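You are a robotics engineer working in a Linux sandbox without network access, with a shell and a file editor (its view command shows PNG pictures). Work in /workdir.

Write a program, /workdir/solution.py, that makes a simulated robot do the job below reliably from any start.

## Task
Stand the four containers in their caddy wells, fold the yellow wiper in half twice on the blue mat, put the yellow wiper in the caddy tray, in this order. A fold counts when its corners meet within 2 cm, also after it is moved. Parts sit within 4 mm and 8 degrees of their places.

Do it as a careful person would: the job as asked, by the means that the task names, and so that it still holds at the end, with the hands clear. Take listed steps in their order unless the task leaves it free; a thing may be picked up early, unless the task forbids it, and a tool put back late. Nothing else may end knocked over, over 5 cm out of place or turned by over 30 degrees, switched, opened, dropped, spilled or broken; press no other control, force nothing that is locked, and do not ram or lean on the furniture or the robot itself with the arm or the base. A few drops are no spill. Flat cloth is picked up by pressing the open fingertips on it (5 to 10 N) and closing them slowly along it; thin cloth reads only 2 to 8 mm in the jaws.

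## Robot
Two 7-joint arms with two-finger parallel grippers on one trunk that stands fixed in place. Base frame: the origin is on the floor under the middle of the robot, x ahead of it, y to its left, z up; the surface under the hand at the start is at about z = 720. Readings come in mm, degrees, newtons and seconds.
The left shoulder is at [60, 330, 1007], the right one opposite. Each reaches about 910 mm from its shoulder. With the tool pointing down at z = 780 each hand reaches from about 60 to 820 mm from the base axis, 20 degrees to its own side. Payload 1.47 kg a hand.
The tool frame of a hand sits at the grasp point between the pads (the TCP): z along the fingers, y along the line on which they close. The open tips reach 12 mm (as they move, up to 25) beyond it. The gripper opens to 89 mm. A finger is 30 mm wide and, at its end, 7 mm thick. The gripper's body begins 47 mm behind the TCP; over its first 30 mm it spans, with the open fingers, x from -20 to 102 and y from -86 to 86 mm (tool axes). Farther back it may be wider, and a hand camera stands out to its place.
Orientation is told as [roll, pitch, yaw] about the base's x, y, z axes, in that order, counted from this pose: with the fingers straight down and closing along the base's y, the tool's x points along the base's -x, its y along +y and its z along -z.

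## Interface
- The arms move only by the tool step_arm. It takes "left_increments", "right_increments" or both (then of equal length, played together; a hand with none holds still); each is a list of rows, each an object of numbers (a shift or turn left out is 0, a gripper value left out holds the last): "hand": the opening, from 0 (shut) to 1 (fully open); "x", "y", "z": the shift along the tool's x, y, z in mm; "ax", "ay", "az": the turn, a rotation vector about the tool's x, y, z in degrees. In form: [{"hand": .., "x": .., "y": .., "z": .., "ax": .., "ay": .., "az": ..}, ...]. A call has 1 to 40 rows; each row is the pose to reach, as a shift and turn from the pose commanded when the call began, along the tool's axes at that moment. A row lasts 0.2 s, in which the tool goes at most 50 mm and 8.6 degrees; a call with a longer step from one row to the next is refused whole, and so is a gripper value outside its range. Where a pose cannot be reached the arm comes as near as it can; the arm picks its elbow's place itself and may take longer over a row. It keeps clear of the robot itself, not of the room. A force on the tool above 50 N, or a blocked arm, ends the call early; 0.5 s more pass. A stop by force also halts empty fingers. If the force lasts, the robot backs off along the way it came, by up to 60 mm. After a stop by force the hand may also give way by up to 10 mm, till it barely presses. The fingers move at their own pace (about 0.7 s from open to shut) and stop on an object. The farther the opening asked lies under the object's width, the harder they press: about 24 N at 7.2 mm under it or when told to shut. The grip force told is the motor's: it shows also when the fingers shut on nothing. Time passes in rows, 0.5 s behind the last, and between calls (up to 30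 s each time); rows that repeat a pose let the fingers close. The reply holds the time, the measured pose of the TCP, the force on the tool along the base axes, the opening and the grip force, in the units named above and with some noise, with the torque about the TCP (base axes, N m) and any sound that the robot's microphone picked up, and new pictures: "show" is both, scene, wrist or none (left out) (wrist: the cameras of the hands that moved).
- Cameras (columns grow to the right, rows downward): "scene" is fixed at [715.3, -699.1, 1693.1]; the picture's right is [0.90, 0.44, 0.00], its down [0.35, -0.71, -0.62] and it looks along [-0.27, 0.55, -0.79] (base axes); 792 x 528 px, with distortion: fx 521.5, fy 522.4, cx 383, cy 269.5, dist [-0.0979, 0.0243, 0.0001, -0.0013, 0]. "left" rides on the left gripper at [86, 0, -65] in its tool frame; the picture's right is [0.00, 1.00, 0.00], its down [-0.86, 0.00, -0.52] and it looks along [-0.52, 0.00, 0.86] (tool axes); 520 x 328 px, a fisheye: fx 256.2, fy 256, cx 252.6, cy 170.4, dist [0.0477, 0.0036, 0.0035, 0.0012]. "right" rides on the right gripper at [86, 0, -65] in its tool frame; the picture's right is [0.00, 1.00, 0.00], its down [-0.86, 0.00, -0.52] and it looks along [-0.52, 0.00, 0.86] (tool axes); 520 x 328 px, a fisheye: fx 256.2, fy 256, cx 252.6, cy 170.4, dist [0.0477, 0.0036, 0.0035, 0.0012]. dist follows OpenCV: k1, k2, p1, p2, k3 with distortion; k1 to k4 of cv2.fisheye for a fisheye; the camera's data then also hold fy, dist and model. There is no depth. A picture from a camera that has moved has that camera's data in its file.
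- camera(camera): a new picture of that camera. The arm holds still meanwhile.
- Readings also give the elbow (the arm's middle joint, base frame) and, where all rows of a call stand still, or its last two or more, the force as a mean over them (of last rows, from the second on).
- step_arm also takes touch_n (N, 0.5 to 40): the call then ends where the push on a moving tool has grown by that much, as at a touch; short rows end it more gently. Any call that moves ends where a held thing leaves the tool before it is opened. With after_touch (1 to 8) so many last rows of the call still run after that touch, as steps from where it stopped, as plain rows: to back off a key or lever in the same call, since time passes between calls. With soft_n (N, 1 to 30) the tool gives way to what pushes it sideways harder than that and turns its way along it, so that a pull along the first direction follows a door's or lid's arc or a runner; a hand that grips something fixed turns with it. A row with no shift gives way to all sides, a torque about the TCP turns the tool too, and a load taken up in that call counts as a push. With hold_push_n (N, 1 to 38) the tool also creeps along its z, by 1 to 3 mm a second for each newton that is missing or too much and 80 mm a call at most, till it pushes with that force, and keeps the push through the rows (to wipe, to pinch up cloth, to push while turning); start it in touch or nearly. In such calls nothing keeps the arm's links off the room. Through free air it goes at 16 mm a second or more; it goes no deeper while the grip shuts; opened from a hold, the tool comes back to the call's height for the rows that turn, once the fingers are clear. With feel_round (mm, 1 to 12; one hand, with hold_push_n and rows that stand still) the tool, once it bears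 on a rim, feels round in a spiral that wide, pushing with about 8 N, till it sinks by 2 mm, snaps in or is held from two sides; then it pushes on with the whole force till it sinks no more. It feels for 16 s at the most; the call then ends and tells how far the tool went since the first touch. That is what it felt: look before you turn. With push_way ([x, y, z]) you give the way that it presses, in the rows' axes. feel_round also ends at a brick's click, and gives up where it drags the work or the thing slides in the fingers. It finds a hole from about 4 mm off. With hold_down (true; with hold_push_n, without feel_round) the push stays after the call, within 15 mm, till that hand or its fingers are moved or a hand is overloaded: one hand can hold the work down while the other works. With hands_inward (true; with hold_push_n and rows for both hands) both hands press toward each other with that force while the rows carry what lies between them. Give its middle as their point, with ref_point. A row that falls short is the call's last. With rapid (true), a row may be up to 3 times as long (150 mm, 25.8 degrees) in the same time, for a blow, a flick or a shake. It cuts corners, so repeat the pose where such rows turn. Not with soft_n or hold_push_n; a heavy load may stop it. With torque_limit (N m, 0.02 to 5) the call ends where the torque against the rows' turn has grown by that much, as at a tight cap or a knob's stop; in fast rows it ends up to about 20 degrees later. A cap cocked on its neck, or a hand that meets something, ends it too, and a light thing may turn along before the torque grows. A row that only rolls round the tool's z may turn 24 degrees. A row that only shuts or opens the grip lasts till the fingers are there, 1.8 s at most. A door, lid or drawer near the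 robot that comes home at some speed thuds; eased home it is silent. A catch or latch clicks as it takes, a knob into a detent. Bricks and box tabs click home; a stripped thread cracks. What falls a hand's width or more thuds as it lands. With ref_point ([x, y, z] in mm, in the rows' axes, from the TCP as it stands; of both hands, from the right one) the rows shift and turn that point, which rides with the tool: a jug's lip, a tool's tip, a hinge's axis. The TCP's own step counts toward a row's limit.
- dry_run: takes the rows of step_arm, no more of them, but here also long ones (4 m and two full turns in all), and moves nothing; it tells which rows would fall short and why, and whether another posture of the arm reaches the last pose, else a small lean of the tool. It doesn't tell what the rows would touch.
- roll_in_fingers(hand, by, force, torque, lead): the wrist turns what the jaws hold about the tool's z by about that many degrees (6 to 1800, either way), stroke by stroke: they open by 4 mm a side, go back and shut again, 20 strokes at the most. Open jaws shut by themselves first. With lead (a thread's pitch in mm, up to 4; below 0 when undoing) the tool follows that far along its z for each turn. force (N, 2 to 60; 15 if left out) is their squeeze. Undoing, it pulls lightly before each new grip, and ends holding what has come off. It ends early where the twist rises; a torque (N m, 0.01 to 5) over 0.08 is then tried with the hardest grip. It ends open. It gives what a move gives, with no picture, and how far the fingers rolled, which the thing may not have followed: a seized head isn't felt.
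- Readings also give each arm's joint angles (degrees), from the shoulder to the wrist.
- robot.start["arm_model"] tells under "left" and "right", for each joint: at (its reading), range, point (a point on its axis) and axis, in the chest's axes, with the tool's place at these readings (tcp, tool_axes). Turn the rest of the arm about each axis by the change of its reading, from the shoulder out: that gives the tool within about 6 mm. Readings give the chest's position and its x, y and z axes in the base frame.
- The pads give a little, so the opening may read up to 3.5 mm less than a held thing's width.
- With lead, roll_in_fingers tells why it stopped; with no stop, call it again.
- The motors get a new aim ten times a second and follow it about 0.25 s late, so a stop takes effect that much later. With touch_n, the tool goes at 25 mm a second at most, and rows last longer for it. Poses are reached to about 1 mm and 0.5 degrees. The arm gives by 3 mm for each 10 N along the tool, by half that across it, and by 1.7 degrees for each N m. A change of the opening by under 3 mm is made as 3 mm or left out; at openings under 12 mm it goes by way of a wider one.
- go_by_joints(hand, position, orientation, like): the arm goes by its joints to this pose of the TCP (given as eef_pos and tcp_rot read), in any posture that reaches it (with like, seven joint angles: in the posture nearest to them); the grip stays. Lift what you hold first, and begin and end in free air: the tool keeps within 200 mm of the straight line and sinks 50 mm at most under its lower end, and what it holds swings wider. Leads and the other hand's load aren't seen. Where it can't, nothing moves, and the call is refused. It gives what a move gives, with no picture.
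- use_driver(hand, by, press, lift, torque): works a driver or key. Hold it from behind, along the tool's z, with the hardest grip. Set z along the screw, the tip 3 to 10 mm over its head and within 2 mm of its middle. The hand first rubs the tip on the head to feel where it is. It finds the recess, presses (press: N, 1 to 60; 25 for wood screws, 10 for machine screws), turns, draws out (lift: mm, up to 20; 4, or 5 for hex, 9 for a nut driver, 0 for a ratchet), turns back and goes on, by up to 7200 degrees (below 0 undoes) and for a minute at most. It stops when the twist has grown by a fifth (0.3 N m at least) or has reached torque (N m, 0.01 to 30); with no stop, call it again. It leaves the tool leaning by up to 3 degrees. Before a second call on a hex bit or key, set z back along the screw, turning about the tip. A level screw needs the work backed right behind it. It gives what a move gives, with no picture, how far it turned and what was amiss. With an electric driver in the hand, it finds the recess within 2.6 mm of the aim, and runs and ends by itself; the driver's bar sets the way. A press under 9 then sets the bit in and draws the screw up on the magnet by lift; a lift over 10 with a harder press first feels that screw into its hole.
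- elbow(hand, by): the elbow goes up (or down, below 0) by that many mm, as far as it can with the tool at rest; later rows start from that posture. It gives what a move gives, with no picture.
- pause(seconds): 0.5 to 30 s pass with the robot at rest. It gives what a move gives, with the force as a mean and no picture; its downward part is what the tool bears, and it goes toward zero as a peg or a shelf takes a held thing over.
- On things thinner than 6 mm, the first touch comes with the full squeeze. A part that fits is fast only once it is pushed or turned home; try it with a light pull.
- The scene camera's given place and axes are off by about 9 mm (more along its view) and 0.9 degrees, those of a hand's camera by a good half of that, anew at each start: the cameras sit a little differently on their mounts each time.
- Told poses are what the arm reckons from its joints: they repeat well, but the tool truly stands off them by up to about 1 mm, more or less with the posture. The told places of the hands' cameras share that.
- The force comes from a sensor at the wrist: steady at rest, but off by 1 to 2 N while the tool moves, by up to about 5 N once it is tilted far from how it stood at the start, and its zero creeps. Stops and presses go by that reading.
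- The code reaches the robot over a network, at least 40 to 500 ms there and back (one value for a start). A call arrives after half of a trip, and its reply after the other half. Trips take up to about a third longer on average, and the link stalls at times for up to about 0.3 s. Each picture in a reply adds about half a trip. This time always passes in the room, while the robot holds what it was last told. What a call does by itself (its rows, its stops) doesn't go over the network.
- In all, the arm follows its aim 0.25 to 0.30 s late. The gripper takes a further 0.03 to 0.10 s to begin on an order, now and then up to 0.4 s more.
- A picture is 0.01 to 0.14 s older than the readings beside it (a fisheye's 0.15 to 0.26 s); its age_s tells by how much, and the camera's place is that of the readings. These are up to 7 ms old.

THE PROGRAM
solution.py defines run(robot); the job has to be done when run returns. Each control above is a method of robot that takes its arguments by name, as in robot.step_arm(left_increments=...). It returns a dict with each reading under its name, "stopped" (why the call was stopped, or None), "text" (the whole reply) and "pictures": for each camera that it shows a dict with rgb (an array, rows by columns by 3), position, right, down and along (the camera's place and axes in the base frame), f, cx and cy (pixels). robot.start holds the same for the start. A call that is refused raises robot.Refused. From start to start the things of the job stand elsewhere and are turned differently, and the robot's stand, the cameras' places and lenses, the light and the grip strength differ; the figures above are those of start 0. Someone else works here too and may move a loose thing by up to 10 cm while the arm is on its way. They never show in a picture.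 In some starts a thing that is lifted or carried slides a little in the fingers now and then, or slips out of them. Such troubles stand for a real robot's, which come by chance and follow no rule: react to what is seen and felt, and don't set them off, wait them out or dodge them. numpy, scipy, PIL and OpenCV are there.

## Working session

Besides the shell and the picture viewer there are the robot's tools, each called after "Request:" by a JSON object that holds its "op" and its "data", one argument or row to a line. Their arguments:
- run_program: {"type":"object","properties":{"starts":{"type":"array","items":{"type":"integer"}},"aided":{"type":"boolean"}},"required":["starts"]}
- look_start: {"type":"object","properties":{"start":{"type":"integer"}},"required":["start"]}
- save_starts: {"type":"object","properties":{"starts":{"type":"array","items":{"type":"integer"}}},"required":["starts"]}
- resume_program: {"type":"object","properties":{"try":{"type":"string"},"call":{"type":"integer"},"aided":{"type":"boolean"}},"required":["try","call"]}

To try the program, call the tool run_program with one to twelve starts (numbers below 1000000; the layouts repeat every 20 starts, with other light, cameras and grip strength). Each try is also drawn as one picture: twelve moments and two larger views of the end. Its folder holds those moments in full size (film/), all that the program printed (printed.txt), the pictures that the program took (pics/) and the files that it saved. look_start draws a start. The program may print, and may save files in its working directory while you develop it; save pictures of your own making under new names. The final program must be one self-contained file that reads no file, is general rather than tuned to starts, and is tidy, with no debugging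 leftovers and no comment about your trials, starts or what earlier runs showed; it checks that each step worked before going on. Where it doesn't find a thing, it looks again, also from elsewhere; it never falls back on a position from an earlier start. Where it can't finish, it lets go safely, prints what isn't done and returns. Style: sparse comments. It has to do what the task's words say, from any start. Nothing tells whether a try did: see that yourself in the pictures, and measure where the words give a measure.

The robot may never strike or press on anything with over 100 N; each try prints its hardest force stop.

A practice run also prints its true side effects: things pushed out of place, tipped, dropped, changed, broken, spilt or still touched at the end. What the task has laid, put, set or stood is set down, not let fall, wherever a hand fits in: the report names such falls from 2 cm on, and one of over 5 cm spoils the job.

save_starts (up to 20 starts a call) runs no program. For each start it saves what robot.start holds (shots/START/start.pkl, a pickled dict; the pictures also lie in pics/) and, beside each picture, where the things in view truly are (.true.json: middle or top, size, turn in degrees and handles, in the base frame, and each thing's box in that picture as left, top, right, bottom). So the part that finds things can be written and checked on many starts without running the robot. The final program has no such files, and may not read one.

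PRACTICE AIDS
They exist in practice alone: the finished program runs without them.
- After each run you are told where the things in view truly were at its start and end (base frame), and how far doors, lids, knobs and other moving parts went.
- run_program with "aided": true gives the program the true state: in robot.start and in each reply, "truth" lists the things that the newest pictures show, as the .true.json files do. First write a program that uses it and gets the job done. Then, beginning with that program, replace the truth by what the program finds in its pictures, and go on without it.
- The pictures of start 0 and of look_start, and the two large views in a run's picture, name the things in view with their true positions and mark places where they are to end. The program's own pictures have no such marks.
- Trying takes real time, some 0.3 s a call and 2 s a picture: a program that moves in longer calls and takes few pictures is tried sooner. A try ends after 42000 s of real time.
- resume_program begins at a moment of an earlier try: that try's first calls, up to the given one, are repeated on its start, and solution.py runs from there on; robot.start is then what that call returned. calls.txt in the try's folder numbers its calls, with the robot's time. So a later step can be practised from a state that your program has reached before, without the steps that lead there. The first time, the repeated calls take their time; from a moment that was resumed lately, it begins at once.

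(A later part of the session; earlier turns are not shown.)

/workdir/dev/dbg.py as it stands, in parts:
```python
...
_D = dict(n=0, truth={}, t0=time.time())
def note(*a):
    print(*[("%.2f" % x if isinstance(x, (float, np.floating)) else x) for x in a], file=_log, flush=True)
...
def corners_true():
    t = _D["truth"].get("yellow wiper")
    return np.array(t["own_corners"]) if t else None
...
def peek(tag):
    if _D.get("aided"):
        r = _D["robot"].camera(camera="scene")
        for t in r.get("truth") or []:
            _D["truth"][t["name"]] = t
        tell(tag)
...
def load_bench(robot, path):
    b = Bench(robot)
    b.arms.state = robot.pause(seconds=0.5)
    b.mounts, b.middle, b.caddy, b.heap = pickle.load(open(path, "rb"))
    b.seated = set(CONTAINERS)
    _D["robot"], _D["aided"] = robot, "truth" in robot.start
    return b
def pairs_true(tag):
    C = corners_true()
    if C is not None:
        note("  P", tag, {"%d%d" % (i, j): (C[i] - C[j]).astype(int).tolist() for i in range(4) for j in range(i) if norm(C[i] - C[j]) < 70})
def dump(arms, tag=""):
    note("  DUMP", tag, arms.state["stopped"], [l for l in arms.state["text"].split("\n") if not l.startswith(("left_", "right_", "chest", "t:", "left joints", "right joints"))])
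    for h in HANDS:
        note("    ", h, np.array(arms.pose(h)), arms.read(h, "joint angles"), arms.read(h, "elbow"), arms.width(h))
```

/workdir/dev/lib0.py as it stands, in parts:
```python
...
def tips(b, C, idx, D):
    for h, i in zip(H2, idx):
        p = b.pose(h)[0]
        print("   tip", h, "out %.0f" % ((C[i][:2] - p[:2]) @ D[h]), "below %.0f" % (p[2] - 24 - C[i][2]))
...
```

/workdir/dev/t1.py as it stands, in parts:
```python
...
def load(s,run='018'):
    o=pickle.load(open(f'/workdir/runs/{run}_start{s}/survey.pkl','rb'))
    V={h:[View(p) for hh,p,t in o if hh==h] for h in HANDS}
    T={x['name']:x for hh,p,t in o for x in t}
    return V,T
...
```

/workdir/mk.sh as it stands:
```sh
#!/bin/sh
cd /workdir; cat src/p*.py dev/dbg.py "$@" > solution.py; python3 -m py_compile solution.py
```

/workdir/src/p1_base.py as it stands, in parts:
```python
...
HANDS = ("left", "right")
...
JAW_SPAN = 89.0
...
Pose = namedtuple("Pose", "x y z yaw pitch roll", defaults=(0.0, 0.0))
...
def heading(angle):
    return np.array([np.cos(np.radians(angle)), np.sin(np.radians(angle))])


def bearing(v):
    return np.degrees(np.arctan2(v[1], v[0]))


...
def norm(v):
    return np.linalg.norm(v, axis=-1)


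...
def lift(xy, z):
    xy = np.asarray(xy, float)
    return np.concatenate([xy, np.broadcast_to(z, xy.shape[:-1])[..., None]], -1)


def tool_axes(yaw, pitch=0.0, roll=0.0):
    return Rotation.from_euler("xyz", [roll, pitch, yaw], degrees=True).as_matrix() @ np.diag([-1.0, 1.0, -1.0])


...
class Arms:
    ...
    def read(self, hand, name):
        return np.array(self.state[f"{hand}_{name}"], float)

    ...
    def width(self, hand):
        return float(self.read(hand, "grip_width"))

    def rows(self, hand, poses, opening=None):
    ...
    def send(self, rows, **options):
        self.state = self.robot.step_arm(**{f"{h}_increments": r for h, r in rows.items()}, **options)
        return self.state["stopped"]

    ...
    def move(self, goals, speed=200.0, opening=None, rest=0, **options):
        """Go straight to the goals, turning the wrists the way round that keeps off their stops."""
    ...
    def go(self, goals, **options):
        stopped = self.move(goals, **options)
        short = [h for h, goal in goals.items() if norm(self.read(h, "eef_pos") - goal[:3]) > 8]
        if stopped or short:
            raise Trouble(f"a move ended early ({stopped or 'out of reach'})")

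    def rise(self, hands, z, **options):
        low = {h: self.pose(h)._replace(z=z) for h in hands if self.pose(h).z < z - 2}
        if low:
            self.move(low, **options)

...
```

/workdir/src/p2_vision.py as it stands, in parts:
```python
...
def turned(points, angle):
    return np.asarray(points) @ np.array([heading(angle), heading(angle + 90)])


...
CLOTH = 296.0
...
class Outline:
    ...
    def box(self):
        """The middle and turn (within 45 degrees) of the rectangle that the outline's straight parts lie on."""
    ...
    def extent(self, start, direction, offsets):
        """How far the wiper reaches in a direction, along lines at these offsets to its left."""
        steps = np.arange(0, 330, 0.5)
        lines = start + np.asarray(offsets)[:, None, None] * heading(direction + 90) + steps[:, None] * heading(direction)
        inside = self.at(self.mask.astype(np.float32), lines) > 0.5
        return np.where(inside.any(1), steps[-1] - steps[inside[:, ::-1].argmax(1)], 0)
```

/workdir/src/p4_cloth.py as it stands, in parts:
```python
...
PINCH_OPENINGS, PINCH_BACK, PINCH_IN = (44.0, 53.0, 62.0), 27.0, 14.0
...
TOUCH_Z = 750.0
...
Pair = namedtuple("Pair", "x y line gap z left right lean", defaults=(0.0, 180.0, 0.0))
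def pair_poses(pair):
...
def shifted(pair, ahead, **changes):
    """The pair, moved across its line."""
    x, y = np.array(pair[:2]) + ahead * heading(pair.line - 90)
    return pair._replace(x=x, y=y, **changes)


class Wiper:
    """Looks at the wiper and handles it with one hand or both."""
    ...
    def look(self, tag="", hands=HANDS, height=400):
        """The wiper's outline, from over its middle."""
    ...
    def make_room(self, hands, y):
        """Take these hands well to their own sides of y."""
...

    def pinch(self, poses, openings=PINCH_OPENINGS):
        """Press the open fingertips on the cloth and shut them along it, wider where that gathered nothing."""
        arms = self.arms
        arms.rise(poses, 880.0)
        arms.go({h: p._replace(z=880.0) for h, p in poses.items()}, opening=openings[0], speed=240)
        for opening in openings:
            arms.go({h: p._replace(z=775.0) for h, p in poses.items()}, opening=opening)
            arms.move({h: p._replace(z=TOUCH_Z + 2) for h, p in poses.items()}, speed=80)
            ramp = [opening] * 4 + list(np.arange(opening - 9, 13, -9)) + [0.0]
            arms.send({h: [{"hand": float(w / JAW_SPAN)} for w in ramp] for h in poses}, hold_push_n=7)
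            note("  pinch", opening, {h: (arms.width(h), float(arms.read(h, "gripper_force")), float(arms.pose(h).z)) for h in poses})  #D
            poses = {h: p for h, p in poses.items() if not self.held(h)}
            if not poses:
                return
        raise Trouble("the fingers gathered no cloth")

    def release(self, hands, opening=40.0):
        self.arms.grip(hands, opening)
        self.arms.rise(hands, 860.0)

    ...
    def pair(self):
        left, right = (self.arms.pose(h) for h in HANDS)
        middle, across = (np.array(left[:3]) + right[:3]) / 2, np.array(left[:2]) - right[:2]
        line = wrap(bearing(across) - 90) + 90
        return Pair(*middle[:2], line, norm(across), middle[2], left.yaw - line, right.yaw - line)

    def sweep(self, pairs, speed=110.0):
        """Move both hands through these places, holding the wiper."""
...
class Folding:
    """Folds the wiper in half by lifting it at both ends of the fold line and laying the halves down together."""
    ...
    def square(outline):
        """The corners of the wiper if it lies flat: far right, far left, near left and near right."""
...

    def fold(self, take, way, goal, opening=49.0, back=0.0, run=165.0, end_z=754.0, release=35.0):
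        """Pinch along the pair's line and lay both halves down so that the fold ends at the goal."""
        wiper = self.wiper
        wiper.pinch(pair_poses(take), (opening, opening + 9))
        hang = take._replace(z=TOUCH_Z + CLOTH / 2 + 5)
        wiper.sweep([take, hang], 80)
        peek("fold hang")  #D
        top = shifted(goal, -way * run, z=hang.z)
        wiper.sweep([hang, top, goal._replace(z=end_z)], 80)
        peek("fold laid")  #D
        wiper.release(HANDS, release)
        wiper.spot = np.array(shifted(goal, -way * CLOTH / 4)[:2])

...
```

```bash
cd /workdir; for f in dev/dbg.py dev/m2.py dev/m3.py dev/x1.py dev/x2.py dev/cm.py dev/vm.py dev/L.py; do echo "=== $f"; cat $f; done; ls runs/033_start4 runs/031_start4; cat runs/031_start4/log.txt; cat runs/032_start4/log.txt
```

```text
=== dev/dbg.py


import pickle, time
np.set_printoptions(precision=1, suppress=True, linewidth=200)
_log = open("log.txt", "w")
_D = dict(n=0, truth={}, t0=time.time())
def note(*a):
    print(*[("%.2f" % x if isinstance(x, (float, np.floating)) else x) for x in a], file=_log, flush=True)
def keep(hand, reply, mount):
    _D["n"] += 1
    for t in reply.get("truth") or []:
        _D["truth"][t["name"]] = t
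    pickle.dump((reply["pictures"][hand], mount, reply.get("truth")), open("v%03d_%s.pkl" % (_D["n"], hand), "wb"))
def off(c, spot):
    t = _D["truth"].get(c.name)
    return "v%d" % _D["n"], (np.round(spot - t["centre"][:2], 1).tolist() if t else None)
def corners_true():
    t = _D["truth"].get("yellow wiper")
    return np.array(t["own_corners"]) if t else None
def tell(tag):
    C = corners_true()
    if C is not None:
        note("  T", tag, C.astype(int).tolist(), "sides", norm(C - np.roll(C, -1, 0)).round().astype(int).tolist(), "diag", norm(C[:2] - C[2:]).round().astype(int).tolist(), _D["truth"]["yellow wiper"]["lies_open"], "wall %.0f" % (time.time() - _D["t0"]))
def peek(tag):
    if _D.get("aided"):
        r = _D["robot"].camera(camera="scene")
        for t in r.get("truth") or []:
            _D["truth"][t["name"]] = t
        tell(tag)
_look = Bench.look
def _look2(self, hand):
    _D["robot"], _D["aided"] = self.robot, "truth" in self.robot.start
    _D["view"] = _look(self, hand)
    return _D["view"]
Bench.look = _look2
def show(tag, o, w):
    v = _D["view"]; c = o.middle; H = 225
    im = np.ascontiguousarray(v.sample(v.rgb, lift(plane_grid(c, H, 1.0), 722))[::-1, ::-1, ::-1]).astype(np.uint8)
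    px = lambda p: (int(round(H - (p[1] - c[1]))), int(round(H - (p[0] - c[0]))))
    for k in o.corners():
        cv2.putText(im, "%d" % (k.quality * 100), px(k.tip - 16 * k.legs.sum(0) + [-5, 10]), 0, .5, (255, 255, 255), 1)
    C = corners_true()
    for i, p in enumerate(C if C is not None else []):
        cv2.circle(im, px(p), 2, (0, 0, 255), -1); cv2.putText(im, str(i), px(p + [3, -3, 0]), 0, .5, (0, 0, 255), 1)
    cv2.putText(im, "v%d %s (%d,%d)" % (_D["n"], tag, *c), (3, 16), 0, .55, (0, 255, 0), 2)
    cv2.imwrite("c%03d.png" % _D["n"], im)
    tell("v%d %s" % (_D["n"], tag))
def save_bench(b):
    pickle.dump((b.mounts, b.middle, b.caddy, b.heap), open("bench.pkl", "wb"))
def load_bench(robot, path):
    b = Bench(robot)
    b.arms.state = robot.pause(seconds=0.5)
    b.mounts, b.middle, b.caddy, b.heap = pickle.load(open(path, "rb"))
    b.seated = set(CONTAINERS)
    _D["robot"], _D["aided"] = robot, "truth" in robot.start
    return b
def pairs_true(tag):
    C = corners_true()
    if C is not None:
        note("  P", tag, {"%d%d" % (i, j): (C[i] - C[j]).astype(int).tolist() for i in range(4) for j in range(i) if norm(C[i] - C[j]) < 70})
def dump(arms, tag=""):
    note("  DUMP", tag, arms.state["stopped"], [l for l in arms.state["text"].split("\n") if not l.startswith(("left_", "right_", "chest", "t:", "left joints", "right joints"))])
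    for h in HANDS:
        note("    ", h, np.array(arms.pose(h)), arms.read(h, "joint angles"), arms.read(h, "elbow"), arms.width(h))
=== dev/m2.py
def run(robot):
    bench = Bench(robot)
    bench.survey(0)
    Containers(bench).run()
    save_bench(bench)
    robot.pause(seconds=0.5)
    w = Wiper(bench)
    for k in range(3):
        try:
            w.spread_once(w.look("r%d" % k))
        except Trouble as t:
            note("TROUBLE", str(t)[:120], [np.array(bench.arms.pose(h)) for h in HANDS])
            w.let_go()
    w.look("end")
=== dev/m3.py
def run(robot):
    b = load_bench(robot, "/workdir/runs/022_start4/bench.pkl")
    w = Wiper(b); f = Folding(w); w.spot = np.array([440., 100.])
    peek("start")
    probe(w, 44, 0, True)
    for o, s in ((44, 4), (44, -4), (38, 0), (50, 0), (44, 8), (56, 0)):
        probe(w, o, s)
    w.look("end")
=== dev/x1.py
def lay(w, way, centre):
    arms = w.arms
    hang = w.pair()
    top = w.leaned(hang._replace(x=centre - way * 185, z=1030))
    low = hang._replace(x=centre + way * 105, z=775)
    w.sweep([hang, top, low._replace(x=low.x - way * 22), low, low._replace(x=low.x - way * 5, z=TOUCH_Z)])
    peek("laid")
    w.release(HANDS, 40)
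def iron(w, start, direction, length, force, opening=0):
    arms = w.arms
    d = heading(direction)
    sweeper = "right" if wrap(direction - 90) < -90 or wrap(direction - 90) >= 90 or abs(wrap(direction - 180)) < 1 else "left"
    pin = "left" if sweeper == "right" else "right"
    poses = {sweeper: Pose(*start, 860, direction + 180), pin: Pose(*(start - 125 * d), 860, direction)}
    arms.go(poses, opening=opening)
    arms.go({h: p._replace(z=752) for h, p in poses.items()})
    arms.send({pin: [{"hand": opening / 89}] * 6}, hold_push_n=8, hold_down=True)
    arms.send({sweeper: [{"hand": opening / 89}] * 6}, hold_push_n=force)
    for k in range(4):
        p = arms.pose(sweeper)
        st = arms.move({sweeper: p._replace(x=p.x + d[0] * length / 4, y=p.y + d[1] * length / 4)}, speed=40, hold_push_n=force)
        note("sweep", st, np.array(arms.pose(sweeper)), arms.read(sweeper, "force"), arms.read(pin, "force"))
        peek("swept")
    arms.rise(HANDS, 860)
=== dev/x2.py
def spread_release(w, opening):
    arms = w.arms
    arms.send({h: [{"hand": 0.0}] * 4 for h in HANDS}, hold_push_n=3)
    arms.send({h: [{"hand": float(x / 89)} for x in np.linspace(14, opening, 5)] for h in HANDS}, hold_push_n=3)
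    arms.rise(HANDS, 800)
def probe(w, opening, shift, pics=False):
    arms = w.arms
    C = corners_true()[:, :2]
    tips = C[np.argsort(wrap(bearing((C - C.mean(0)).T) - 90))]
    left, right = (tips[1] + tips[2]) / 2, (tips[0] + tips[3]) / 2
    take = shifted(Pair(*(left + right) / 2, bearing(left - right), norm(left - right) - 2 * PINCH_IN, TOUCH_Z), shift)
    poses = pair_poses(take)
    if arms.pose("left").z > 850: arms.go({h: p._replace(z=880.0) for h, p in poses.items()}, opening=opening, speed=240)
    arms.go({h: p._replace(z=775.0) for h, p in poses.items()}, opening=opening)
    arms.move({h: p._replace(z=TOUCH_Z + 2) for h, p in poses.items()}, speed=80)
    ramp = [opening] * 4 + list(np.arange(opening - 9, 13, -9)) + [0.0]
    arms.send({h: [{"hand": float(x / JAW_SPAN)} for x in ramp] for h in poses}, hold_push_n=7)
    ws = [arms.width(h) for h in HANDS]
    arms.go(pair_poses(take._replace(z=785)), speed=80, rest=2)
    if pics:
        for h in HANDS: w.bench.look(h)
    r = w.bench.robot.camera(camera="scene")
    for t in r["truth"]: _D["truth"][t["name"]] = t
    D = corners_true()[:, :2]
    D = D[np.argsort(wrap(bearing((D - D.mean(0)).T) - 90))]
    a = (D - take[:2]) @ heading(take.line - 90)
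    note("probe", opening, shift, "widths", ws, "len", norm(tips[1] - tips[2]), norm(tips[0] - tips[3]), "left", a[1], a[2], "diff", a[1] + a[2], "right", a[0], a[3], "diff", a[0] + a[3])
    arms.go(poses, speed=80)
    spread_release(w, 55)
    peek("after")
=== dev/cm.py
import sys,glob,cv2,numpy as np
# cm.py size pattern [pattern..] : one row of cloth top views per run folder
S=int(sys.argv[1]); rows=[]
for pat in sys.argv[2:]:
    pat,_,sl=pat.partition('@')
    for d in sorted(glob.glob('/workdir/runs/'+pat+('' if 'start' in pat else '_*'))):
        f=sorted(glob.glob(d+'/c*.png'))
        if sl: f=eval('f['+sl+']')
        ims=[cv2.resize(cv2.imread(x),(S,S),interpolation=cv2.INTER_AREA) for x in f]
        n=1560//S
        for i in range(0,len(ims),n):
            r=np.hstack((ims[i:i+n]+[ims[0]*0]*n)[:n]); cv2.putText(r,d.split('start')[-1],(3,S-5),0,.5,(255,0,255),2); rows.append(r)
im=np.vstack(rows); w=np.flatnonzero(im.any((0,2))).max()+1
cv2.imwrite('/workdir/dev/m.png',im[:,:w])
=== dev/vm.py
import sys,glob,pickle,cv2,numpy as np
run=glob.glob('/workdir/runs/'+sys.argv[1]+'*')[0]
ims=[]
for n in sys.argv[2:]:
    f=glob.glob(run+'/v%03d_*.pkl'%int(n))[0]
    im=cv2.resize(pickle.load(open(f,'rb'))[0]['rgb'][...,::-1],(390,246),interpolation=cv2.INTER_AREA)
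    cv2.putText(im,f.split('/')[-1][:-4],(3,14),0,.5,(0,0,255),1); ims.append(im)
c=min(4,len(ims))
while len(ims)%c: ims.append(ims[0]*0)
cv2.imwrite('/workdir/dev/m.png',np.vstack([np.hstack(ims[i:i+c]) for i in range(0,len(ims),c)]))
=== dev/L.py
import pickle,sys,time,glob
for f in sorted(glob.glob('/workdir/src/p*.py')): exec(open(f).read())
np.set_printoptions(precision=2,suppress=True,linewidth=170)
def note(*a): pass
def V(run,n):
    f=glob.glob(('/workdir/runs/%s*/v%03d_*.pkl'%(run,n)).replace('/*/','/'))[0]
    p,m,t=pickle.load(open(f,'rb'))
    return View(p,m),{x['name']:x for x in (t or [])}
runs/031_start4:
c001.png
c002.png
calls.txt
film
film.png
log.txt
pics
printed.txt
solution.py
v001_right.pkl
v002_right.pkl

runs/033_start4:
c003.png
calls.txt
film
film.png
log.txt
pics
printed.txt
solution.py
v001_left.pkl
v002_right.pkl
v003_right.pkl
  T v1 flat [[588, -48, 721], [291, -47, 722], [291, 250, 721], [584, 245, 723]] sides [297, 297, 293, 293] diag [421, 414] 1.00 wall 675
  square [[587.0, -46.0], [584.0, 244.0], [291.0, 248.0], [293.0, -45.0]] [289.8 292.3 293.  293.8] [416.6 409.9] 0.98
  pinch 49.00 {'left': (2.3, 24.1, 746.0), 'right': (2.9, 3.6, 746.3)}
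  T fold hang [[441, -49, 739], [437, -46, 741], [433, 251, 742], [441, 245, 742]] sides [5, 297, 10, 294] diag [300, 291] 0.08 wall 734
  T fold laid [[395, -50, 730], [378, -46, 728], [380, 252, 721], [388, 245, 721]] sides [18, 298, 11, 295] diag [303, 291] 0.49 wall 760
  T v2 once [[393, -50, 728], [377, -45, 725], [379, 252, 721], [388, 245, 721]] sides [17, 297, 11, 295] diag [302, 290] 0.49 wall 774
  P once {'10': [-16, 5, -3], '32': [9, -7, 0]}
  strip [452.7 100.4] 0.05 [148.5 297.5]
  pinch 49.00 {'left': (3.5, 4.7, 747.4), 'right': (2.9, 7.9, 747.3)}
  T fold hang [[401, 88, 727], [385, 88, 741], [390, 97, 740], [411, 108, 726]] sides [21, 10, 28, 22] diag [19, 36] 0.08 wall 867
  T v1 flat [[588, -48, 721], [291, -47, 722], [291, 250, 721], [584, 245, 723]] sides [297, 297, 293, 293] diag [421, 414] 1.00 wall 4
  square [[588.0, -47.0], [583.0, 243.0], [292.0, 248.0], [293.0, -45.0]] [290.1 291.8 292.7 295. ] [418. 409.] 0.98
  pinch 49.00 {'left': (3.2, 2.9, 746.0), 'right': (3.2, 6.3, 746.5)}
  T fold hang [[445, -62, 744], [440, -46, 755], [440, 251, 757], [459, 233, 730]] sides [20, 297, 38, 296] diag [313, 281] 0.10 wall 67
  T fold laid [[390, -63, 722], [394, -46, 724], [396, 252, 721], [369, 234, 721]] sides [18, 298, 32, 298] diag [315, 281] 0.51 wall 98
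  T v2 once [[390, -62, 722], [394, -46, 724], [396, 252, 721], [369, 234, 721]] sides [17, 298, 32, 297] diag [314, 281] 0.54 wall 114
  P once {'10': [4, 16, 2], '32': [-27, -18, 0]}
  strip [453.6  97.8] 2.51 [149.5 305.5]
  pinch 49.00 {'left': (4.9, 3.7, 747.5), 'right': (9.9, 23.1, 747.5)}
  T fold hang [[455, 55, 721], [400, 70, 756], [400, 121, 741], [406, 119, 722]] sides [67, 53, 20, 81] diag [88, 60] 0.12 wall 198
  T fold laid [[458, 100, 723], [399, 73, 721], [401, 124, 722], [416, 118, 721]] sides [65, 51, 16, 46] diag [62, 48] 0.25 wall 234
  T v3 twice [[457, 102, 721], [399, 74, 721], [399, 127, 723], [413, 121, 721]] sides [64, 53, 15, 48] diag [63, 49] 0.28 wall 255
  T v4 twice [[457, 102, 721], [399, 74, 721], [399, 127, 723], [413, 121, 721]] sides [64, 53, 15, 48] diag [63, 49] 0.28 wall 258
  P twice {'10': [-58, -28, 0], '20': [-58, 25, 2], '21': [0, 53, 2], '30': [-44, 19, 0], '31': [14, 47, 0], '32': [14, -6, -2]}
  strip [473.1  49.9] -5.58 [162.5 158.5]
```

```bash
cd /workdir; python3 - <<'E'
s=open('src/p4_cloth.py').read()
i=s.index('    def fold(self, take, way')
s=s[:i]+'''    def fold(self, take, way, goal, opening=44.0, run=165.0, end_z=754.0, release=35.0, lean=25.0, push=7, speed=80):
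        """Pinch along the pair's line and lay both halves down so that the fold ends at the goal."""
        wiper = self.wiper
        wiper.pinch(pair_poses(take), (opening, opening + 9), push)
        hang = take._replace(z=TOUCH_Z + CLOTH / 2 + 5)
        wiper.sweep([take, hang], 80)
        peek("fold hang")  #D
        top = shifted(goal, -way * run, z=hang.z)
        wiper.sweep([hang, top], 80)
        peek("fold top")  #D
        wiper.sweep([top, goal._replace(z=end_z, lean=-way * lean)], speed)
        peek("fold laid")  #D
        wiper.release(HANDS, release)
        wiper.spot = np.array(shifted(goal, -way * CLOTH / 4)[:2])

    def first(self, tips, way=1, line=112, **options):
        left, right = (tips[1] + tips[2]) / 2, (tips[0] + tips[3]) / 2
        take = Pair(*(left + right) / 2, bearing(left - right), norm(left - right) - 2 * PINCH_IN, TOUCH_Z)
        centre = take._replace(x=max(450, self.wiper.near_edge + 140), y=self.wiper.lane + 40, line=line)
        self.fold(take, way, shifted(centre, way * 62), **options)
        self.spine = way

    def strip(self, outline):
        """The middle, direction, length and width of the folded wiper."""
        middle, turn = outline.box()
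        reach = np.array([np.median(outline.extent(middle, turn + a, np.linspace(-50, 50, 11))) for a in (0, 90, 180, 270)])
        middle = middle + turned((reach[:2] - reach[2:]) / 2, turn)
        note("  strip", middle, turn, reach[:2] + reach[2:])  #D
        return middle, turn, reach[:2] + reach[2:]

    def second(self, outline, inset=20.0, gap=122.0, **options):
        middle, turn, size = self.strip(outline)
        middle = middle - self.spine * (size[0] / 2 - inset - gap / 2) * heading(turn)
        take = Pair(*middle, turn, gap, TOUCH_Z, 180, 0)
        self.fold(take, 1, take._replace(y=max(-40, self.bench.caddy[1] + 250), line=15), **options)

    def store(self, outline, inset=12.0, opening=44.0, height=845.0, along=0.0, lean=20.0):
        """Take the folded wiper by its fold and draw it into the tray."""
        wiper, arms, caddy = self.wiper, self.arms, self.bench.caddy
        middle, turn, size = self.strip(outline)
        take = Pose(*(middle + turned([-self.spine * along, inset - size[1] / 2], turn)), TOUCH_Z, turn + 180)
        wiper.make_room(["left"], take.y)
        wiper.pinch({"right": take}, (opening, opening + 9))
        arms.go({"right": Pose(*(take[:2] + turned([0, 20], turn)), height, take.yaw)}, speed=70)
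        peek("store lifted")  #D
        for y, z, roll in ((170, height, 0), (20, height, 0), (-75, 758, lean)):
            arms.go({"right": Pose(*(caddy[:2] + turned([-14, y], caddy[2])), z, caddy[2] + 180, 0, -roll)}, speed=80)
            peek("store")  #D
        wiper.release(["right"], 35)
        wiper.spot = caddy[:2].copy()
'''
s=s.replace("def pinch(self, poses, openings=PINCH_OPENINGS):","def pinch(self, poses, openings=PINCH_OPENINGS, push=7):").replace("for h in poses}, hold_push_n=7)","for h in poses}, hold_push_n=push)")
open('src/p4_cloth.py','w').write(s)
s=open('dev/dbg.py').read()
s=s.replace('''"wall %.0f" % (time.time() - _D["t0"]))''','''"wall %.0f" % (time.time() - _D["t0"]))''')
open('dev/dbg.py','w').write(s)
E
cat > dev/m3.py <<'E'
def run(robot):
    b = load_bench(robot, "/workdir/runs/022_start4/bench.pkl")
    w = Wiper(b); f = Folding(w); w.spot = np.array([440., 100.])
    try:
        f.first(f.square(w.look("flat")), way=-1)
        o = w.look("once"); pairs_true("once")
        f.second(o)
        o = w.look("twice"); pairs_true("twice")
        f.store(o)
        o = w.look("tray", ["right"]); pairs_true("tray")
    except Trouble as t:
        note("TROUBLE", t); dump(b.arms)
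E
./mk.sh dev/m3.py
python3 - <<'E'
exec(open('/workdir/dev/L.py').read())
print(tool_axes(180,0,-20)[:,2], pair_poses(Pair(400,0,90,200,750,lean=20)), [tool_axes(*p[3:])[:,2] for p in pair_poses(Pair(400,0,0,200,750,180,0,lean=-20)).values()])
E
```

```text
[ 0.    0.34 -0.94] {'left': Pose(x=np.float64(400.0), y=np.float64(100.0), z=750, yaw=90.0, pitch=0.0, roll=np.float64(-20.0)), 'right': Pose(x=np.float64(400.0), y=np.float64(-100.0), z=750, yaw=270.0, pitch=0.0, roll=np.float64(20.0))} [array([ 0.  ,  0.34, -0.94]), array([ 0.  ,  0.34, -0.94])]
```

Request:
{"op": "resume_program", "data": {
  "try": "022_start4",
  "call": 198,
  "aided": true
}}

```text
start 4: the program ran to its end; ended at 419 s after 28 calls; force stops 0; side effects: wk wiper is still touched; picture: runs/034_start4/film.png
truly, at the start (base frame, mm): rinse bottle middle [343.0, 574.0, 790.0], turned -36.0 degrees; swab canister middle [376.0, 434.0, 773.0], turned 156.0 degrees; duster can middle [426.0, 246.0, 782.0], turned -12.0 degrees; lens fluid vial middle [636.0, 189.0, 764.0], turned 6.0 degrees; yellow wiper middle [407.0, 59.0, 734.0], its own corners [[439.0, 111.0, 721.0], [511.0, 81.0, 739.0], [327.0, -43.0, 721.0], [357.0, 141.0, 721.0]], 33% lying open; blue mat top [480.0, 70.0, 720.0], turned -90.0 degrees; caddy tray top [420.0, -240.0, 724.0], turned -90.0 degrees; wipe-down caddy middle [456.0, -240.0, 737.0], turned -90.0 degrees; laser line leaflet middle [791.0, 50.0, 853.0], turned 90.0 degrees
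truly, at the end (base frame, mm): rinse bottle middle [561.0, -158.0, 794.0], turned -37.0 degrees; swab canister middle [560.0, -335.0, 777.0], turned 156.0 degrees; duster can middle [561.0, -276.0, 786.0], turned -11.0 degrees; lens fluid vial middle [560.0, -220.0, 768.0], turned 7.0 degrees; yellow wiper middle [412.0, 161.0, 807.0], its own corners [[493.0, 182.0, 745.0], [443.0, 126.0, 721.0], [439.0, 178.0, 721.0], [473.0, 205.0, 749.0]], 11% lying open; blue mat top [480.0, 70.0, 720.0], turned -90.0 degrees; caddy tray top [420.0, -240.0, 724.0], turned -90.0 degrees; laser line leaflet middle [791.0, 50.0, 853.0], turned 90.0 degrees; wipe-down caddy middle [456.0, -240.0, 737.0], turned -90.0 degrees
```

```bash
cd /workdir; cat runs/034_start4/log.txt; python3 dev/cm.py 450 034
```

```text
  T v1 flat [[588, -48, 721], [291, -47, 722], [291, 250, 721], [584, 245, 723]] sides [297, 297, 293, 293] diag [421, 414] 1.00 wall 5
  square [[587.0, -46.0], [583.0, 244.0], [291.0, 248.0], [293.0, -45.0]] [290.3 292.  293.1 293.7] [417.1 409.5] 0.98
  pinch 44.00 {'left': (2.9, 15.6, 746.0), 'right': (2.3, 23.9, 746.4)}
  T fold hang [[444, -51, 740], [441, -47, 742], [437, 249, 741], [442, 243, 742]] sides [5, 296, 8, 294] diag [300, 290] 0.08 wall 41
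  T fold top [[600, 39, 744], [595, 41, 746], [486, 315, 744], [491, 311, 744]] sides [6, 295, 6, 293] diag [299, 289] 0.09 wall 58
  T fold laid [[584, 31, 722], [577, 33, 721], [465, 306, 721], [470, 304, 725]] sides [7, 295, 7, 296] diag [300, 291] 0.50 wall 87
  T v2 once [[584, 31, 722], [577, 33, 721], [465, 306, 721], [470, 304, 725]] sides [7, 295, 7, 296] diag [300, 291] 0.52 wall 103
  P once {'10': [-7, 2, -1], '32': [5, -2, 4]}
  strip [458. 141.] 22.31 [149. 297.]
  pinch 44.00 {'left': (2.3, 21.6, 747.4), 'right': (3.5, 23.2, 746.6)}
  T fold hang [[527, 165, 743], [486, 113, 721], [461, 179, 721], [514, 171, 746]] sides [70, 71, 59, 15] diag [71, 69] 0.10 wall 154
TROUBLE the hands fell short
  DUMP  None ['right hand out of reach, approached as far as the arm can: row 4 (row 4: the arm would meet the other arm; short by 15.0 mm and 2.0 degrees)']
     left [468.1 185.3 902.8 195.1   0.3   0. ] [-76.4  17.5  99.1 130.2 -21.5  54.4  51.2] [ 129.1  395.9 1288.8] 2.30
     right [361.7 144.6 903.1 377.    0.2   0.1] [ -78.7  -31.4  126.8   99.2   27.9   63.8 -157.7] [  66.1 -146.1 1241. ] 3.50
```

View /workdir/dev/m.png

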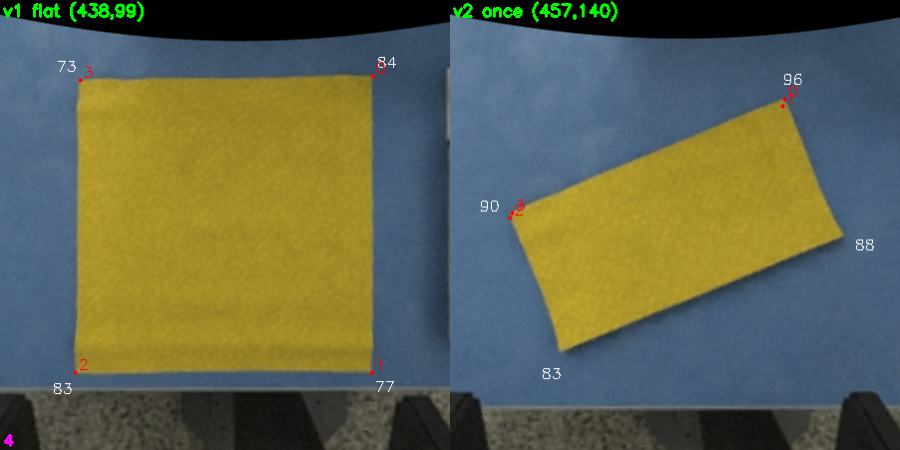

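```bash
cd /workdir; cut -c1-90 runs/034_start4/calls.txt | sed -n '1,2p;205,218p'; wc -l runs/034_start4/calls.txt
cat >> dev/dbg.py <<'E'
def pick_case(cases, first):
    import os
    n = max(int(d[:3]) for d in os.listdir("/workdir/runs"))
    here = os.path.basename(os.getcwd())
    note("case", here, n)
    return cases[n - first]
E
cat > dev/m4.py <<'E'
def run(robot):
    b = load_bench(robot, "/workdir/runs/022_start4/bench.pkl")
    w = Wiper(b); arms = b.arms
    opening, force, inset, step = case = pick_case([(44,12,20,9),(44,20,20,9),(60,7,20,9),(60,14,20,9),(44,7,8,9),(80,10,14,9),(44,7,20,2)], 34)
    note(case)
    w.make_room(["right"], 100)
    peek("start"); C0 = corners_true()
    pose = Pose(*(np.array([458., 141]) + (74.5 - inset) * heading(22.3)), 880, 202.3)
    arms.go({"left": pose}, opening=opening)
    arms.go({"left": pose._replace(z=775)}); arms.move({"left": pose._replace(z=752)}, speed=80)
    ramp = [opening] * 5 + list(np.arange(opening - step, 13, -step)) + [0.0]
    arms.send({"left": [{"hand": float(x / JAW_SPAN)} for x in ramp]}, hold_push_n=force)
    note("pinch", arms.width("left"), arms.pose("left").z)
    peek(""); note("R1", turned((corners_true() - C0)[:, :2], -22.3).round().tolist())
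    arms.go({"left": pose._replace(z=800)}, speed=60)
    peek(""); note("R2", turned((corners_true() - C0)[:, :2], -22.3).round().tolist(), arms.width("left"))
    b.look("left")
E
./mk.sh dev/m4.py
```

```text
1 5.4 s step_arm
2 7.7 s step_arm
205 374.7 s step_arm
206 378.0 s step_arm
207 380.8 s step_arm
208 380.9 s camera
209 383.8 s step_arm
210 383.9 s camera
211 388.4 s step_arm
212 388.6 s camera
213 390.0 s step_arm
214 391.6 s step_arm
215 392.9 s step_arm
216 394.8 s step_arm
217 396.1 s step_arm
218 400.2 s step_arm
226 runs/034_start4/calls.txt
```

Request:
{"op": "resume_program", "data": {
  "try": "034_start4",
  "call": 214,
  "aided": true
}}

```text
start 4: the program crashed; ended at 412 s after 10 calls; force stops 0; side effects: wk wiper is still touched; picture: runs/035_start4/film.png
truly, at the start (base frame, mm): rinse bottle middle [343.0, 574.0, 790.0], turned -36.0 degrees; swab canister middle [376.0, 434.0, 773.0], turned 156.0 degrees; duster can middle [426.0, 246.0, 782.0], turned -12.0 degrees; lens fluid vial middle [636.0, 189.0, 764.0], turned 6.0 degrees; yellow wiper middle [407.0, 59.0, 734.0], its own corners [[439.0, 111.0, 721.0], [511.0, 81.0, 739.0], [327.0, -43.0, 721.0], [357.0, 141.0, 721.0]], 33% lying open; blue mat top [480.0, 70.0, 720.0], turned -90.0 degrees; caddy tray top [420.0, -240.0, 724.0], turned -90.0 degrees; wipe-down caddy middle [456.0, -240.0, 737.0], turned -90.0 degrees; laser line leaflet middle [791.0, 50.0, 853.0], turned 90.0 degrees
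truly, at the end (base frame, mm): rinse bottle middle [561.0, -158.0, 794.0], turned -37.0 degrees; swab canister middle [560.0, -335.0, 777.0], turned 156.0 degrees; duster can middle [561.0, -276.0, 786.0], turned -11.0 degrees; lens fluid vial middle [560.0, -220.0, 768.0], turned 7.0 degrees; yellow wiper middle [465.0, 145.0, 728.0], its own corners [[592.0, 81.0, 721.0], [588.0, 59.0, 721.0], [479.0, 297.0, 722.0], [490.0, 282.0, 723.0]], 48% lying open; blue mat top [480.0, 70.0, 720.0], turned -90.0 degrees; caddy tray top [420.0, -240.0, 724.0], turned -90.0 degrees; wipe-down caddy middle [456.0, -240.0, 737.0], turned -90.0 degrees; laser line leaflet middle [791.0, 50.0, 853.0], turned 90.0 degrees
Traceback (most recent call last):
  File "solution.py", line 1534, in run
    arms.go({"left": pose._replace(z=800)}, speed=60)
    ~~~~~~~^^^^^^^^^^^^^^^^^^^^^^^^^^^^^^^^^^^^^^^^^^
  File "solution.py", line 195, in go
    raise Trouble(f"a move ended early ({stopped or 'out of reach'})")
<run_path>.Trouble: a move ended early (out of reach)
```

```bash
cd /workdir; grep -v "^  T" runs/035_start4/log.txt
```

```text
case 035_start4 35
(44, 20, 20, 9)
pinch 2.90 746.80
R1 [[22.0, 19.0], [21.0, 17.0], [28.0, -28.0], [26.0, -30.0]]
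```

```bash
cd /workdir; python3 - <<'E'
s=open('dev/dbg.py').read()
i=s.index('def pick_case')
s=s[:i]+'''def pick_case(cases, first):
    import os
    case = cases[int(os.path.basename(os.getcwd())[:3]) - first]
    note("case", case)
    return case
'''
open('dev/dbg.py','w').write(s)
E
cat > dev/m4.py <<'E'
def run(robot):
    b = load_bench(robot, "/workdir/runs/022_start4/bench.pkl")
    w = Wiper(b); arms = b.arms
    opening, force, inset, step = pick_case([(44,11,20,9),(44,15,20,9),(44,20,20,9),(60,7,20,9),(44,7,8,9),(44,7,20,2)], 36)
    peek("start"); C0 = corners_true()
    take = Pair(*(np.array([458., 141]) + (74.5 - inset - 61) * heading(22.3)), 22.3, 122, 880, 180, 0)
    go = lambda z, **k: arms.move(pair_poses(take._replace(z=z)), **k)
    arms.rise(HANDS, 900)
    arms.move(pair_poses(take._replace(z=900, gap=260, line=60, left=150, right=0)), opening=opening)
    go(880); go(775); go(752, speed=80)
    ramp = [opening] * 5 + list(np.arange(opening - step, 13, -step)) + [0.0]
    arms.send({h: [{"hand": float(x / JAW_SPAN)} for x in ramp] for h in HANDS}, hold_push_n=force)
    note("pinch", [(arms.width(h), float(arms.pose(h).z), arms.read(h, "force")) for h in HANDS])
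    peek(""); note("R1", turned((corners_true() - C0)[:, :2], -22.3).round().tolist())
    go(903, speed=80, rest=2)
    peek(""); note("R2", lift(turned(corners_true()[:, :2] - take[:2], -22.3), corners_true()[:, 2]).round().tolist(), [arms.width(h) for h in HANDS], np.array(w.pair()))
E
./mk.sh dev/m4.py
```

```text
(no output)
```

Request:
{"op": "resume_program", "data": {
  "try": "034_start4",
  "call": 214,
  "aided": true
}}

```text
start 4: the program ran to its end; ended at 426 s after 12 calls; force stops 0; side effects: wk wiper is still touched; picture: runs/036_start4/film.png
truly, at the start (base frame, mm): rinse bottle middle [343.0, 574.0, 790.0], turned -36.0 degrees; swab canister middle [376.0, 434.0, 773.0], turned 156.0 degrees; duster can middle [426.0, 246.0, 782.0], turned -12.0 degrees; lens fluid vial middle [636.0, 189.0, 764.0], turned 6.0 degrees; yellow wiper middle [407.0, 59.0, 734.0], its own corners [[439.0, 111.0, 721.0], [511.0, 81.0, 739.0], [327.0, -43.0, 721.0], [357.0, 141.0, 721.0]], 33% lying open; blue mat top [480.0, 70.0, 720.0], turned -90.0 degrees; caddy tray top [420.0, -240.0, 724.0], turned -90.0 degrees; wipe-down caddy middle [456.0, -240.0, 737.0], turned -90.0 degrees; laser line leaflet middle [791.0, 50.0, 853.0], turned 90.0 degrees
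truly, at the end (base frame, mm): rinse bottle middle [561.0, -158.0, 794.0], turned -37.0 degrees; swab canister middle [560.0, -335.0, 777.0], turned 156.0 degrees; duster can middle [561.0, -276.0, 786.0], turned -11.0 degrees; lens fluid vial middle [560.0, -220.0, 768.0], turned 7.0 degrees; yellow wiper middle [437.0, 130.0, 795.0], its own corners [[530.0, 158.0, 739.0], [444.0, 82.0, 721.0], [432.0, 196.0, 725.0], [514.0, 165.0, 740.0]], 15% lying open; blue mat top [480.0, 70.0, 720.0], turned -90.0 degrees; caddy tray top [420.0, -240.0, 724.0], turned -90.0 degrees; laser line leaflet middle [791.0, 50.0, 853.0], turned 90.0 degrees; wipe-down caddy middle [456.0, -240.0, 737.0], turned -90.0 degrees
```

Request:
{"op": "resume_program", "data": {
  "try": "034_start4",
  "call": 214,
  "aided": true
}}

```text
start 4: the program ran to its end; ended at 426 s after 12 calls; force stops 0; side effects: wk wiper is still touched; picture: runs/037_start4/film.png
truly, at the start (base frame, mm): rinse bottle middle [343.0, 574.0, 790.0], turned -36.0 degrees; swab canister middle [376.0, 434.0, 773.0], turned 156.0 degrees; duster can middle [426.0, 246.0, 782.0], turned -12.0 degrees; lens fluid vial middle [636.0, 189.0, 764.0], turned 6.0 degrees; yellow wiper middle [407.0, 59.0, 734.0], its own corners [[439.0, 111.0, 721.0], [511.0, 81.0, 739.0], [327.0, -43.0, 721.0], [357.0, 141.0, 721.0]], 33% lying open; blue mat top [480.0, 70.0, 720.0], turned -90.0 degrees; caddy tray top [420.0, -240.0, 724.0], turned -90.0 degrees; wipe-down caddy middle [456.0, -240.0, 737.0], turned -90.0 degrees; laser line leaflet middle [791.0, 50.0, 853.0], turned 90.0 degrees
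truly, at the end (base frame, mm): rinse bottle middle [561.0, -158.0, 794.0], turned -37.0 degrees; swab canister middle [560.0, -335.0, 777.0], turned 156.0 degrees; duster can middle [561.0, -276.0, 786.0], turned -11.0 degrees; lens fluid vial middle [560.0, -220.0, 768.0], turned 7.0 degrees; yellow wiper middle [454.0, 139.0, 803.0], its own corners [[533.0, 157.0, 738.0], [504.0, 148.0, 721.0], [495.0, 175.0, 721.0], [510.0, 188.0, 742.0]], 8% lying open; blue mat top [480.0, 70.0, 720.0], turned -90.0 degrees; caddy tray top [420.0, -240.0, 724.0], turned -90.0 degrees; laser line leaflet middle [791.0, 50.0, 853.0], turned 90.0 degrees; wipe-down caddy middle [456.0, -240.0, 737.0], turned -90.0 degrees
```

Request:
{"op": "resume_program", "data": {
  "try": "034_start4",
  "call": 214,
  "aided": true
}}

```text
start 4: the program ran to its end; ended at 428 s after 12 calls; force stops 0; side effects: wk wiper is still touched; picture: runs/038_start4/film.png
truly, at the start (base frame, mm): rinse bottle middle [343.0, 574.0, 790.0], turned -36.0 degrees; swab canister middle [376.0, 434.0, 773.0], turned 156.0 degrees; duster can middle [426.0, 246.0, 782.0], turned -12.0 degrees; lens fluid vial middle [636.0, 189.0, 764.0], turned 6.0 degrees; yellow wiper middle [407.0, 59.0, 734.0], its own corners [[439.0, 111.0, 721.0], [511.0, 81.0, 739.0], [327.0, -43.0, 721.0], [357.0, 141.0, 721.0]], 33% lying open; blue mat top [480.0, 70.0, 720.0], turned -90.0 degrees; caddy tray top [420.0, -240.0, 724.0], turned -90.0 degrees; wipe-down caddy middle [456.0, -240.0, 737.0], turned -90.0 degrees; laser line leaflet middle [791.0, 50.0, 853.0], turned 90.0 degrees
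truly, at the end (base frame, mm): rinse bottle middle [561.0, -158.0, 794.0], turned -37.0 degrees; swab canister middle [560.0, -335.0, 777.0], turned 156.0 degrees; duster can middle [561.0, -276.0, 786.0], turned -11.0 degrees; lens fluid vial middle [560.0, -220.0, 768.0], turned 7.0 degrees; yellow wiper middle [455.0, 141.0, 802.0], its own corners [[535.0, 159.0, 738.0], [508.0, 161.0, 727.0], [510.0, 178.0, 726.0], [512.0, 184.0, 737.0]], 8% lying open; blue mat top [480.0, 70.0, 720.0], turned -90.0 degrees; caddy tray top [420.0, -240.0, 724.0], turned -90.0 degrees; laser line leaflet middle [791.0, 50.0, 853.0], turned 90.0 degrees; wipe-down caddy middle [456.0, -240.0, 737.0], turned -90.0 degrees
```

Request:
{"op": "resume_program", "data": {
  "try": "034_start4",
  "call": 214,
  "aided": true
}}

```text
start 4: the program ran to its end; ended at 423 s after 12 calls; force stops 0; side effects: wk wiper is still touched; picture: runs/039_start4/film.png
truly, at the start (base frame, mm): rinse bottle middle [343.0, 574.0, 790.0], turned -36.0 degrees; swab canister middle [376.0, 434.0, 773.0], turned 156.0 degrees; duster can middle [426.0, 246.0, 782.0], turned -12.0 degrees; lens fluid vial middle [636.0, 189.0, 764.0], turned 6.0 degrees; yellow wiper middle [407.0, 59.0, 734.0], its own corners [[439.0, 111.0, 721.0], [511.0, 81.0, 739.0], [327.0, -43.0, 721.0], [357.0, 141.0, 721.0]], 33% lying open; blue mat top [480.0, 70.0, 720.0], turned -90.0 degrees; caddy tray top [420.0, -240.0, 724.0], turned -90.0 degrees; wipe-down caddy middle [456.0, -240.0, 737.0], turned -90.0 degrees; laser line leaflet middle [791.0, 50.0, 853.0], turned 90.0 degrees
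truly, at the end (base frame, mm): rinse bottle middle [561.0, -158.0, 794.0], turned -37.0 degrees; swab canister middle [560.0, -335.0, 777.0], turned 156.0 degrees; duster can middle [561.0, -276.0, 786.0], turned -11.0 degrees; lens fluid vial middle [560.0, -220.0, 768.0], turned 7.0 degrees; yellow wiper middle [456.0, 140.0, 822.0], its own corners [[534.0, 155.0, 757.0], [519.0, 162.0, 753.0], [486.0, 170.0, 731.0], [514.0, 182.0, 760.0]], 8% lying open; blue mat top [480.0, 70.0, 720.0], turned -90.0 degrees; caddy tray top [420.0, -240.0, 724.0], turned -90.0 degrees; laser line leaflet middle [791.0, 50.0, 853.0], turned 90.0 degrees; wipe-down caddy middle [456.0, -240.0, 737.0], turned -90.0 degrees
```

```bash
cd /workdir; grep -hv "^  T" runs/03[6-9]_start4/log.txt
```

```text
case (44, 11, 20, 9)
pinch [(2.9, 747.3, array([-1.4,  0.4, 11.2])), (2.9, 746.3, array([ 0.1,  0.4, 12.2]))]
R1 [[-6.0, 18.0], [-6.0, 15.0], [8.0, -22.0], [6.0, -23.0]]
R2 [[79.0, -13.0, 739.0], [-29.0, -49.0, 721.0], [3.0, 61.0, 725.0], [67.0, 1.0, 740.0]] [2.9, 2.3] [450.7 138.9  23.6 122.6 896.7 178.7 358.8   0. ]
case (44, 15, 20, 9)
pinch [(2.9, 747.1, array([ 0.3,  0.8, 13.6])), (4.1, 746.5, array([-0.7, -0.5, 14.4]))]
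R1 [[-1.0, 14.0], [0.0, 14.0], [10.0, -21.0], [8.0, -23.0]]
R2 [[82.0, -11.0, 738.0], [52.0, -11.0, 721.0], [54.0, 17.0, 721.0], [74.0, 19.0, 741.0]] [2.9, 4.1] [450.8 138.2  23.8 121.3 894.3 178.3 358.5   0. ]
case (44, 20, 20, 9)
pinch [(3.2, 747.1, array([-1.8,  1.2, 20.2])), (4.1, 746.4, array([ 0.8,  1.2, 19.3]))]
R1 [[1.0, 14.0], [1.0, 13.0], [12.0, -22.0], [11.0, -23.0]]
R2 [[83.0, -26.0, 739.0], [60.0, -1.0, 727.0], [68.0, 16.0, 726.0], [73.0, 20.0, 737.0]] [2.9, 3.5] [449.6 138.1  23.6 123.1 891.2 178.7 359.2   0. ]
case (60, 7, 20, 9)
pinch [(4.1, 747.4, array([-0.8,  0. ,  7.4])), (4.1, 746.7, array([1.6, 1. , 5.4]))]
R1 [[1.0, 28.0], [2.0, 27.0], [6.0, -31.0], [3.0, -32.0]]
R2 [[82.0, -9.0, 757.0], [70.0, 2.0, 753.0], [42.0, 17.0, 731.0], [74.0, 14.0, 760.0]] [4.1, 3.5] [451.1 137.9  23.2 122.1 899.  179.  359.2   0. ]
```

```bash
cd /workdir; python3 - <<'E'
s=open('dev/m4.py').read()
s=s.replace("[(44,11,20,9),(44,15,20,9),(44,20,20,9),(60,7,20,9),(44,7,8,9),(44,7,20,2)], 36","[(52,8,12,9),(70,8,12,9),(86,8,12,9)], 40")
s=s.replace("    go(903, speed=80, rest=2)","    b.look('left'); go(790, speed=80, rest=2); b.look('left'); go(903, speed=80, rest=2); b.look('left')")
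open('dev/m4.py','w').write(s)
E
./mk.sh dev/m4.py
cat > dev/zm.py <<'E'
import sys,glob,pickle,cv2,numpy as np
# zm.py half scale run[:n,n] ... : zoomed crops round the fingertips
H=int(sys.argv[1]); S=float(sys.argv[2]); rows=[]
for a in sys.argv[3:]:
    r,_,ns=a.partition(':')
    d=glob.glob('/workdir/runs/'+r+'*')[0]
    fs=sorted(glob.glob(d+'/v*.pkl')) if not ns else [glob.glob(d+'/v%03d_*.pkl'%int(n))[0] for n in ns.split(',')]
    ims=[]
    for f in fs:
        p=pickle.load(open(f,'rb'))[0]; cx=int(p['cx'])
        im=cv2.resize(np.ascontiguousarray(p['rgb'][max(0,205-H):205+H,cx-H:cx+H,::-1]),None,fx=S,fy=S,interpolation=cv2.INTER_CUBIC)
        cv2.putText(im,r+' '+f.split('/')[-1][:-4],(3,14),0,.5,(0,0,255),1); ims.append(im)
    rows.append(np.hstack(ims))
W=max(r.shape[1] for r in rows)
cv2.imwrite('/workdir/dev/m.png',np.vstack([np.pad(r,((0,0),(0,W-r.shape[1]),(0,0))) for r in rows]))
E
```

```text
(no output)
```

Request:
{"op": "resume_program", "data": {
  "try": "034_start4",
  "call": 214,
  "aided": true
}}

```text
start 4: the program ran to its end; ended at 425 s after 16 calls; force stops 0; side effects: wk wiper is still touched; picture: runs/040_start4/film.png
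truly, at the start (base frame, mm): rinse bottle middle [343.0, 574.0, 790.0], turned -36.0 degrees; swab canister middle [376.0, 434.0, 773.0], turned 156.0 degrees; duster can middle [426.0, 246.0, 782.0], turned -12.0 degrees; lens fluid vial middle [636.0, 189.0, 764.0], turned 6.0 degrees; yellow wiper middle [407.0, 59.0, 734.0], its own corners [[439.0, 111.0, 721.0], [511.0, 81.0, 739.0], [327.0, -43.0, 721.0], [357.0, 141.0, 721.0]], 33% lying open; blue mat top [480.0, 70.0, 720.0], turned -90.0 degrees; caddy tray top [420.0, -240.0, 724.0], turned -90.0 degrees; wipe-down caddy middle [456.0, -240.0, 737.0], turned -90.0 degrees; laser line leaflet middle [791.0, 50.0, 853.0], turned 90.0 degrees
truly, at the end (base frame, mm): rinse bottle middle [561.0, -158.0, 794.0], turned -37.0 degrees; swab canister middle [560.0, -335.0, 777.0], turned 156.0 degrees; duster can middle [561.0, -276.0, 786.0], turned -11.0 degrees; lens fluid vial middle [560.0, -220.0, 768.0], turned 7.0 degrees; yellow wiper middle [463.0, 143.0, 816.0], its own corners [[533.0, 151.0, 744.0], [523.0, 154.0, 742.0], [518.0, 180.0, 741.0], [526.0, 185.0, 762.0]], 7% lying open; blue mat top [480.0, 70.0, 720.0], turned -90.0 degrees; caddy tray top [420.0, -240.0, 724.0], turned -90.0 degrees; laser line leaflet middle [791.0, 50.0, 853.0], turned 90.0 degrees; wipe-down caddy middle [456.0, -240.0, 737.0], turned -90.0 degrees
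```

Request:
{"op": "resume_program", "data": {
  "try": "034_start4",
  "call": 214,
  "aided": true
}}

```text
start 4: the program ran to its end; ended at 427 s after 16 calls; force stops 0; side effects: wk wiper is still touched; picture: runs/041_start4/film.png
truly, at the start (base frame, mm): rinse bottle middle [343.0, 574.0, 790.0], turned -36.0 degrees; swab canister middle [376.0, 434.0, 773.0], turned 156.0 degrees; duster can middle [426.0, 246.0, 782.0], turned -12.0 degrees; lens fluid vial middle [636.0, 189.0, 764.0], turned 6.0 degrees; yellow wiper middle [407.0, 59.0, 734.0], its own corners [[439.0, 111.0, 721.0], [511.0, 81.0, 739.0], [327.0, -43.0, 721.0], [357.0, 141.0, 721.0]], 33% lying open; blue mat top [480.0, 70.0, 720.0], turned -90.0 degrees; caddy tray top [420.0, -240.0, 724.0], turned -90.0 degrees; wipe-down caddy middle [456.0, -240.0, 737.0], turned -90.0 degrees; laser line leaflet middle [791.0, 50.0, 853.0], turned 90.0 degrees
truly, at the end (base frame, mm): rinse bottle middle [561.0, -158.0, 794.0], turned -37.0 degrees; swab canister middle [560.0, -335.0, 777.0], turned 156.0 degrees; duster can middle [561.0, -276.0, 786.0], turned -11.0 degrees; lens fluid vial middle [560.0, -220.0, 768.0], turned 7.0 degrees; yellow wiper middle [456.0, 141.0, 827.0], its own corners [[536.0, 155.0, 761.0], [520.0, 165.0, 757.0], [488.0, 161.0, 734.0], [510.0, 183.0, 764.0]], 8% lying open; blue mat top [480.0, 70.0, 720.0], turned -90.0 degrees; caddy tray top [420.0, -240.0, 724.0], turned -90.0 degrees; laser line leaflet middle [791.0, 50.0, 853.0], turned 90.0 degrees; wipe-down caddy middle [456.0, -240.0, 737.0], turned -90.0 degrees
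```

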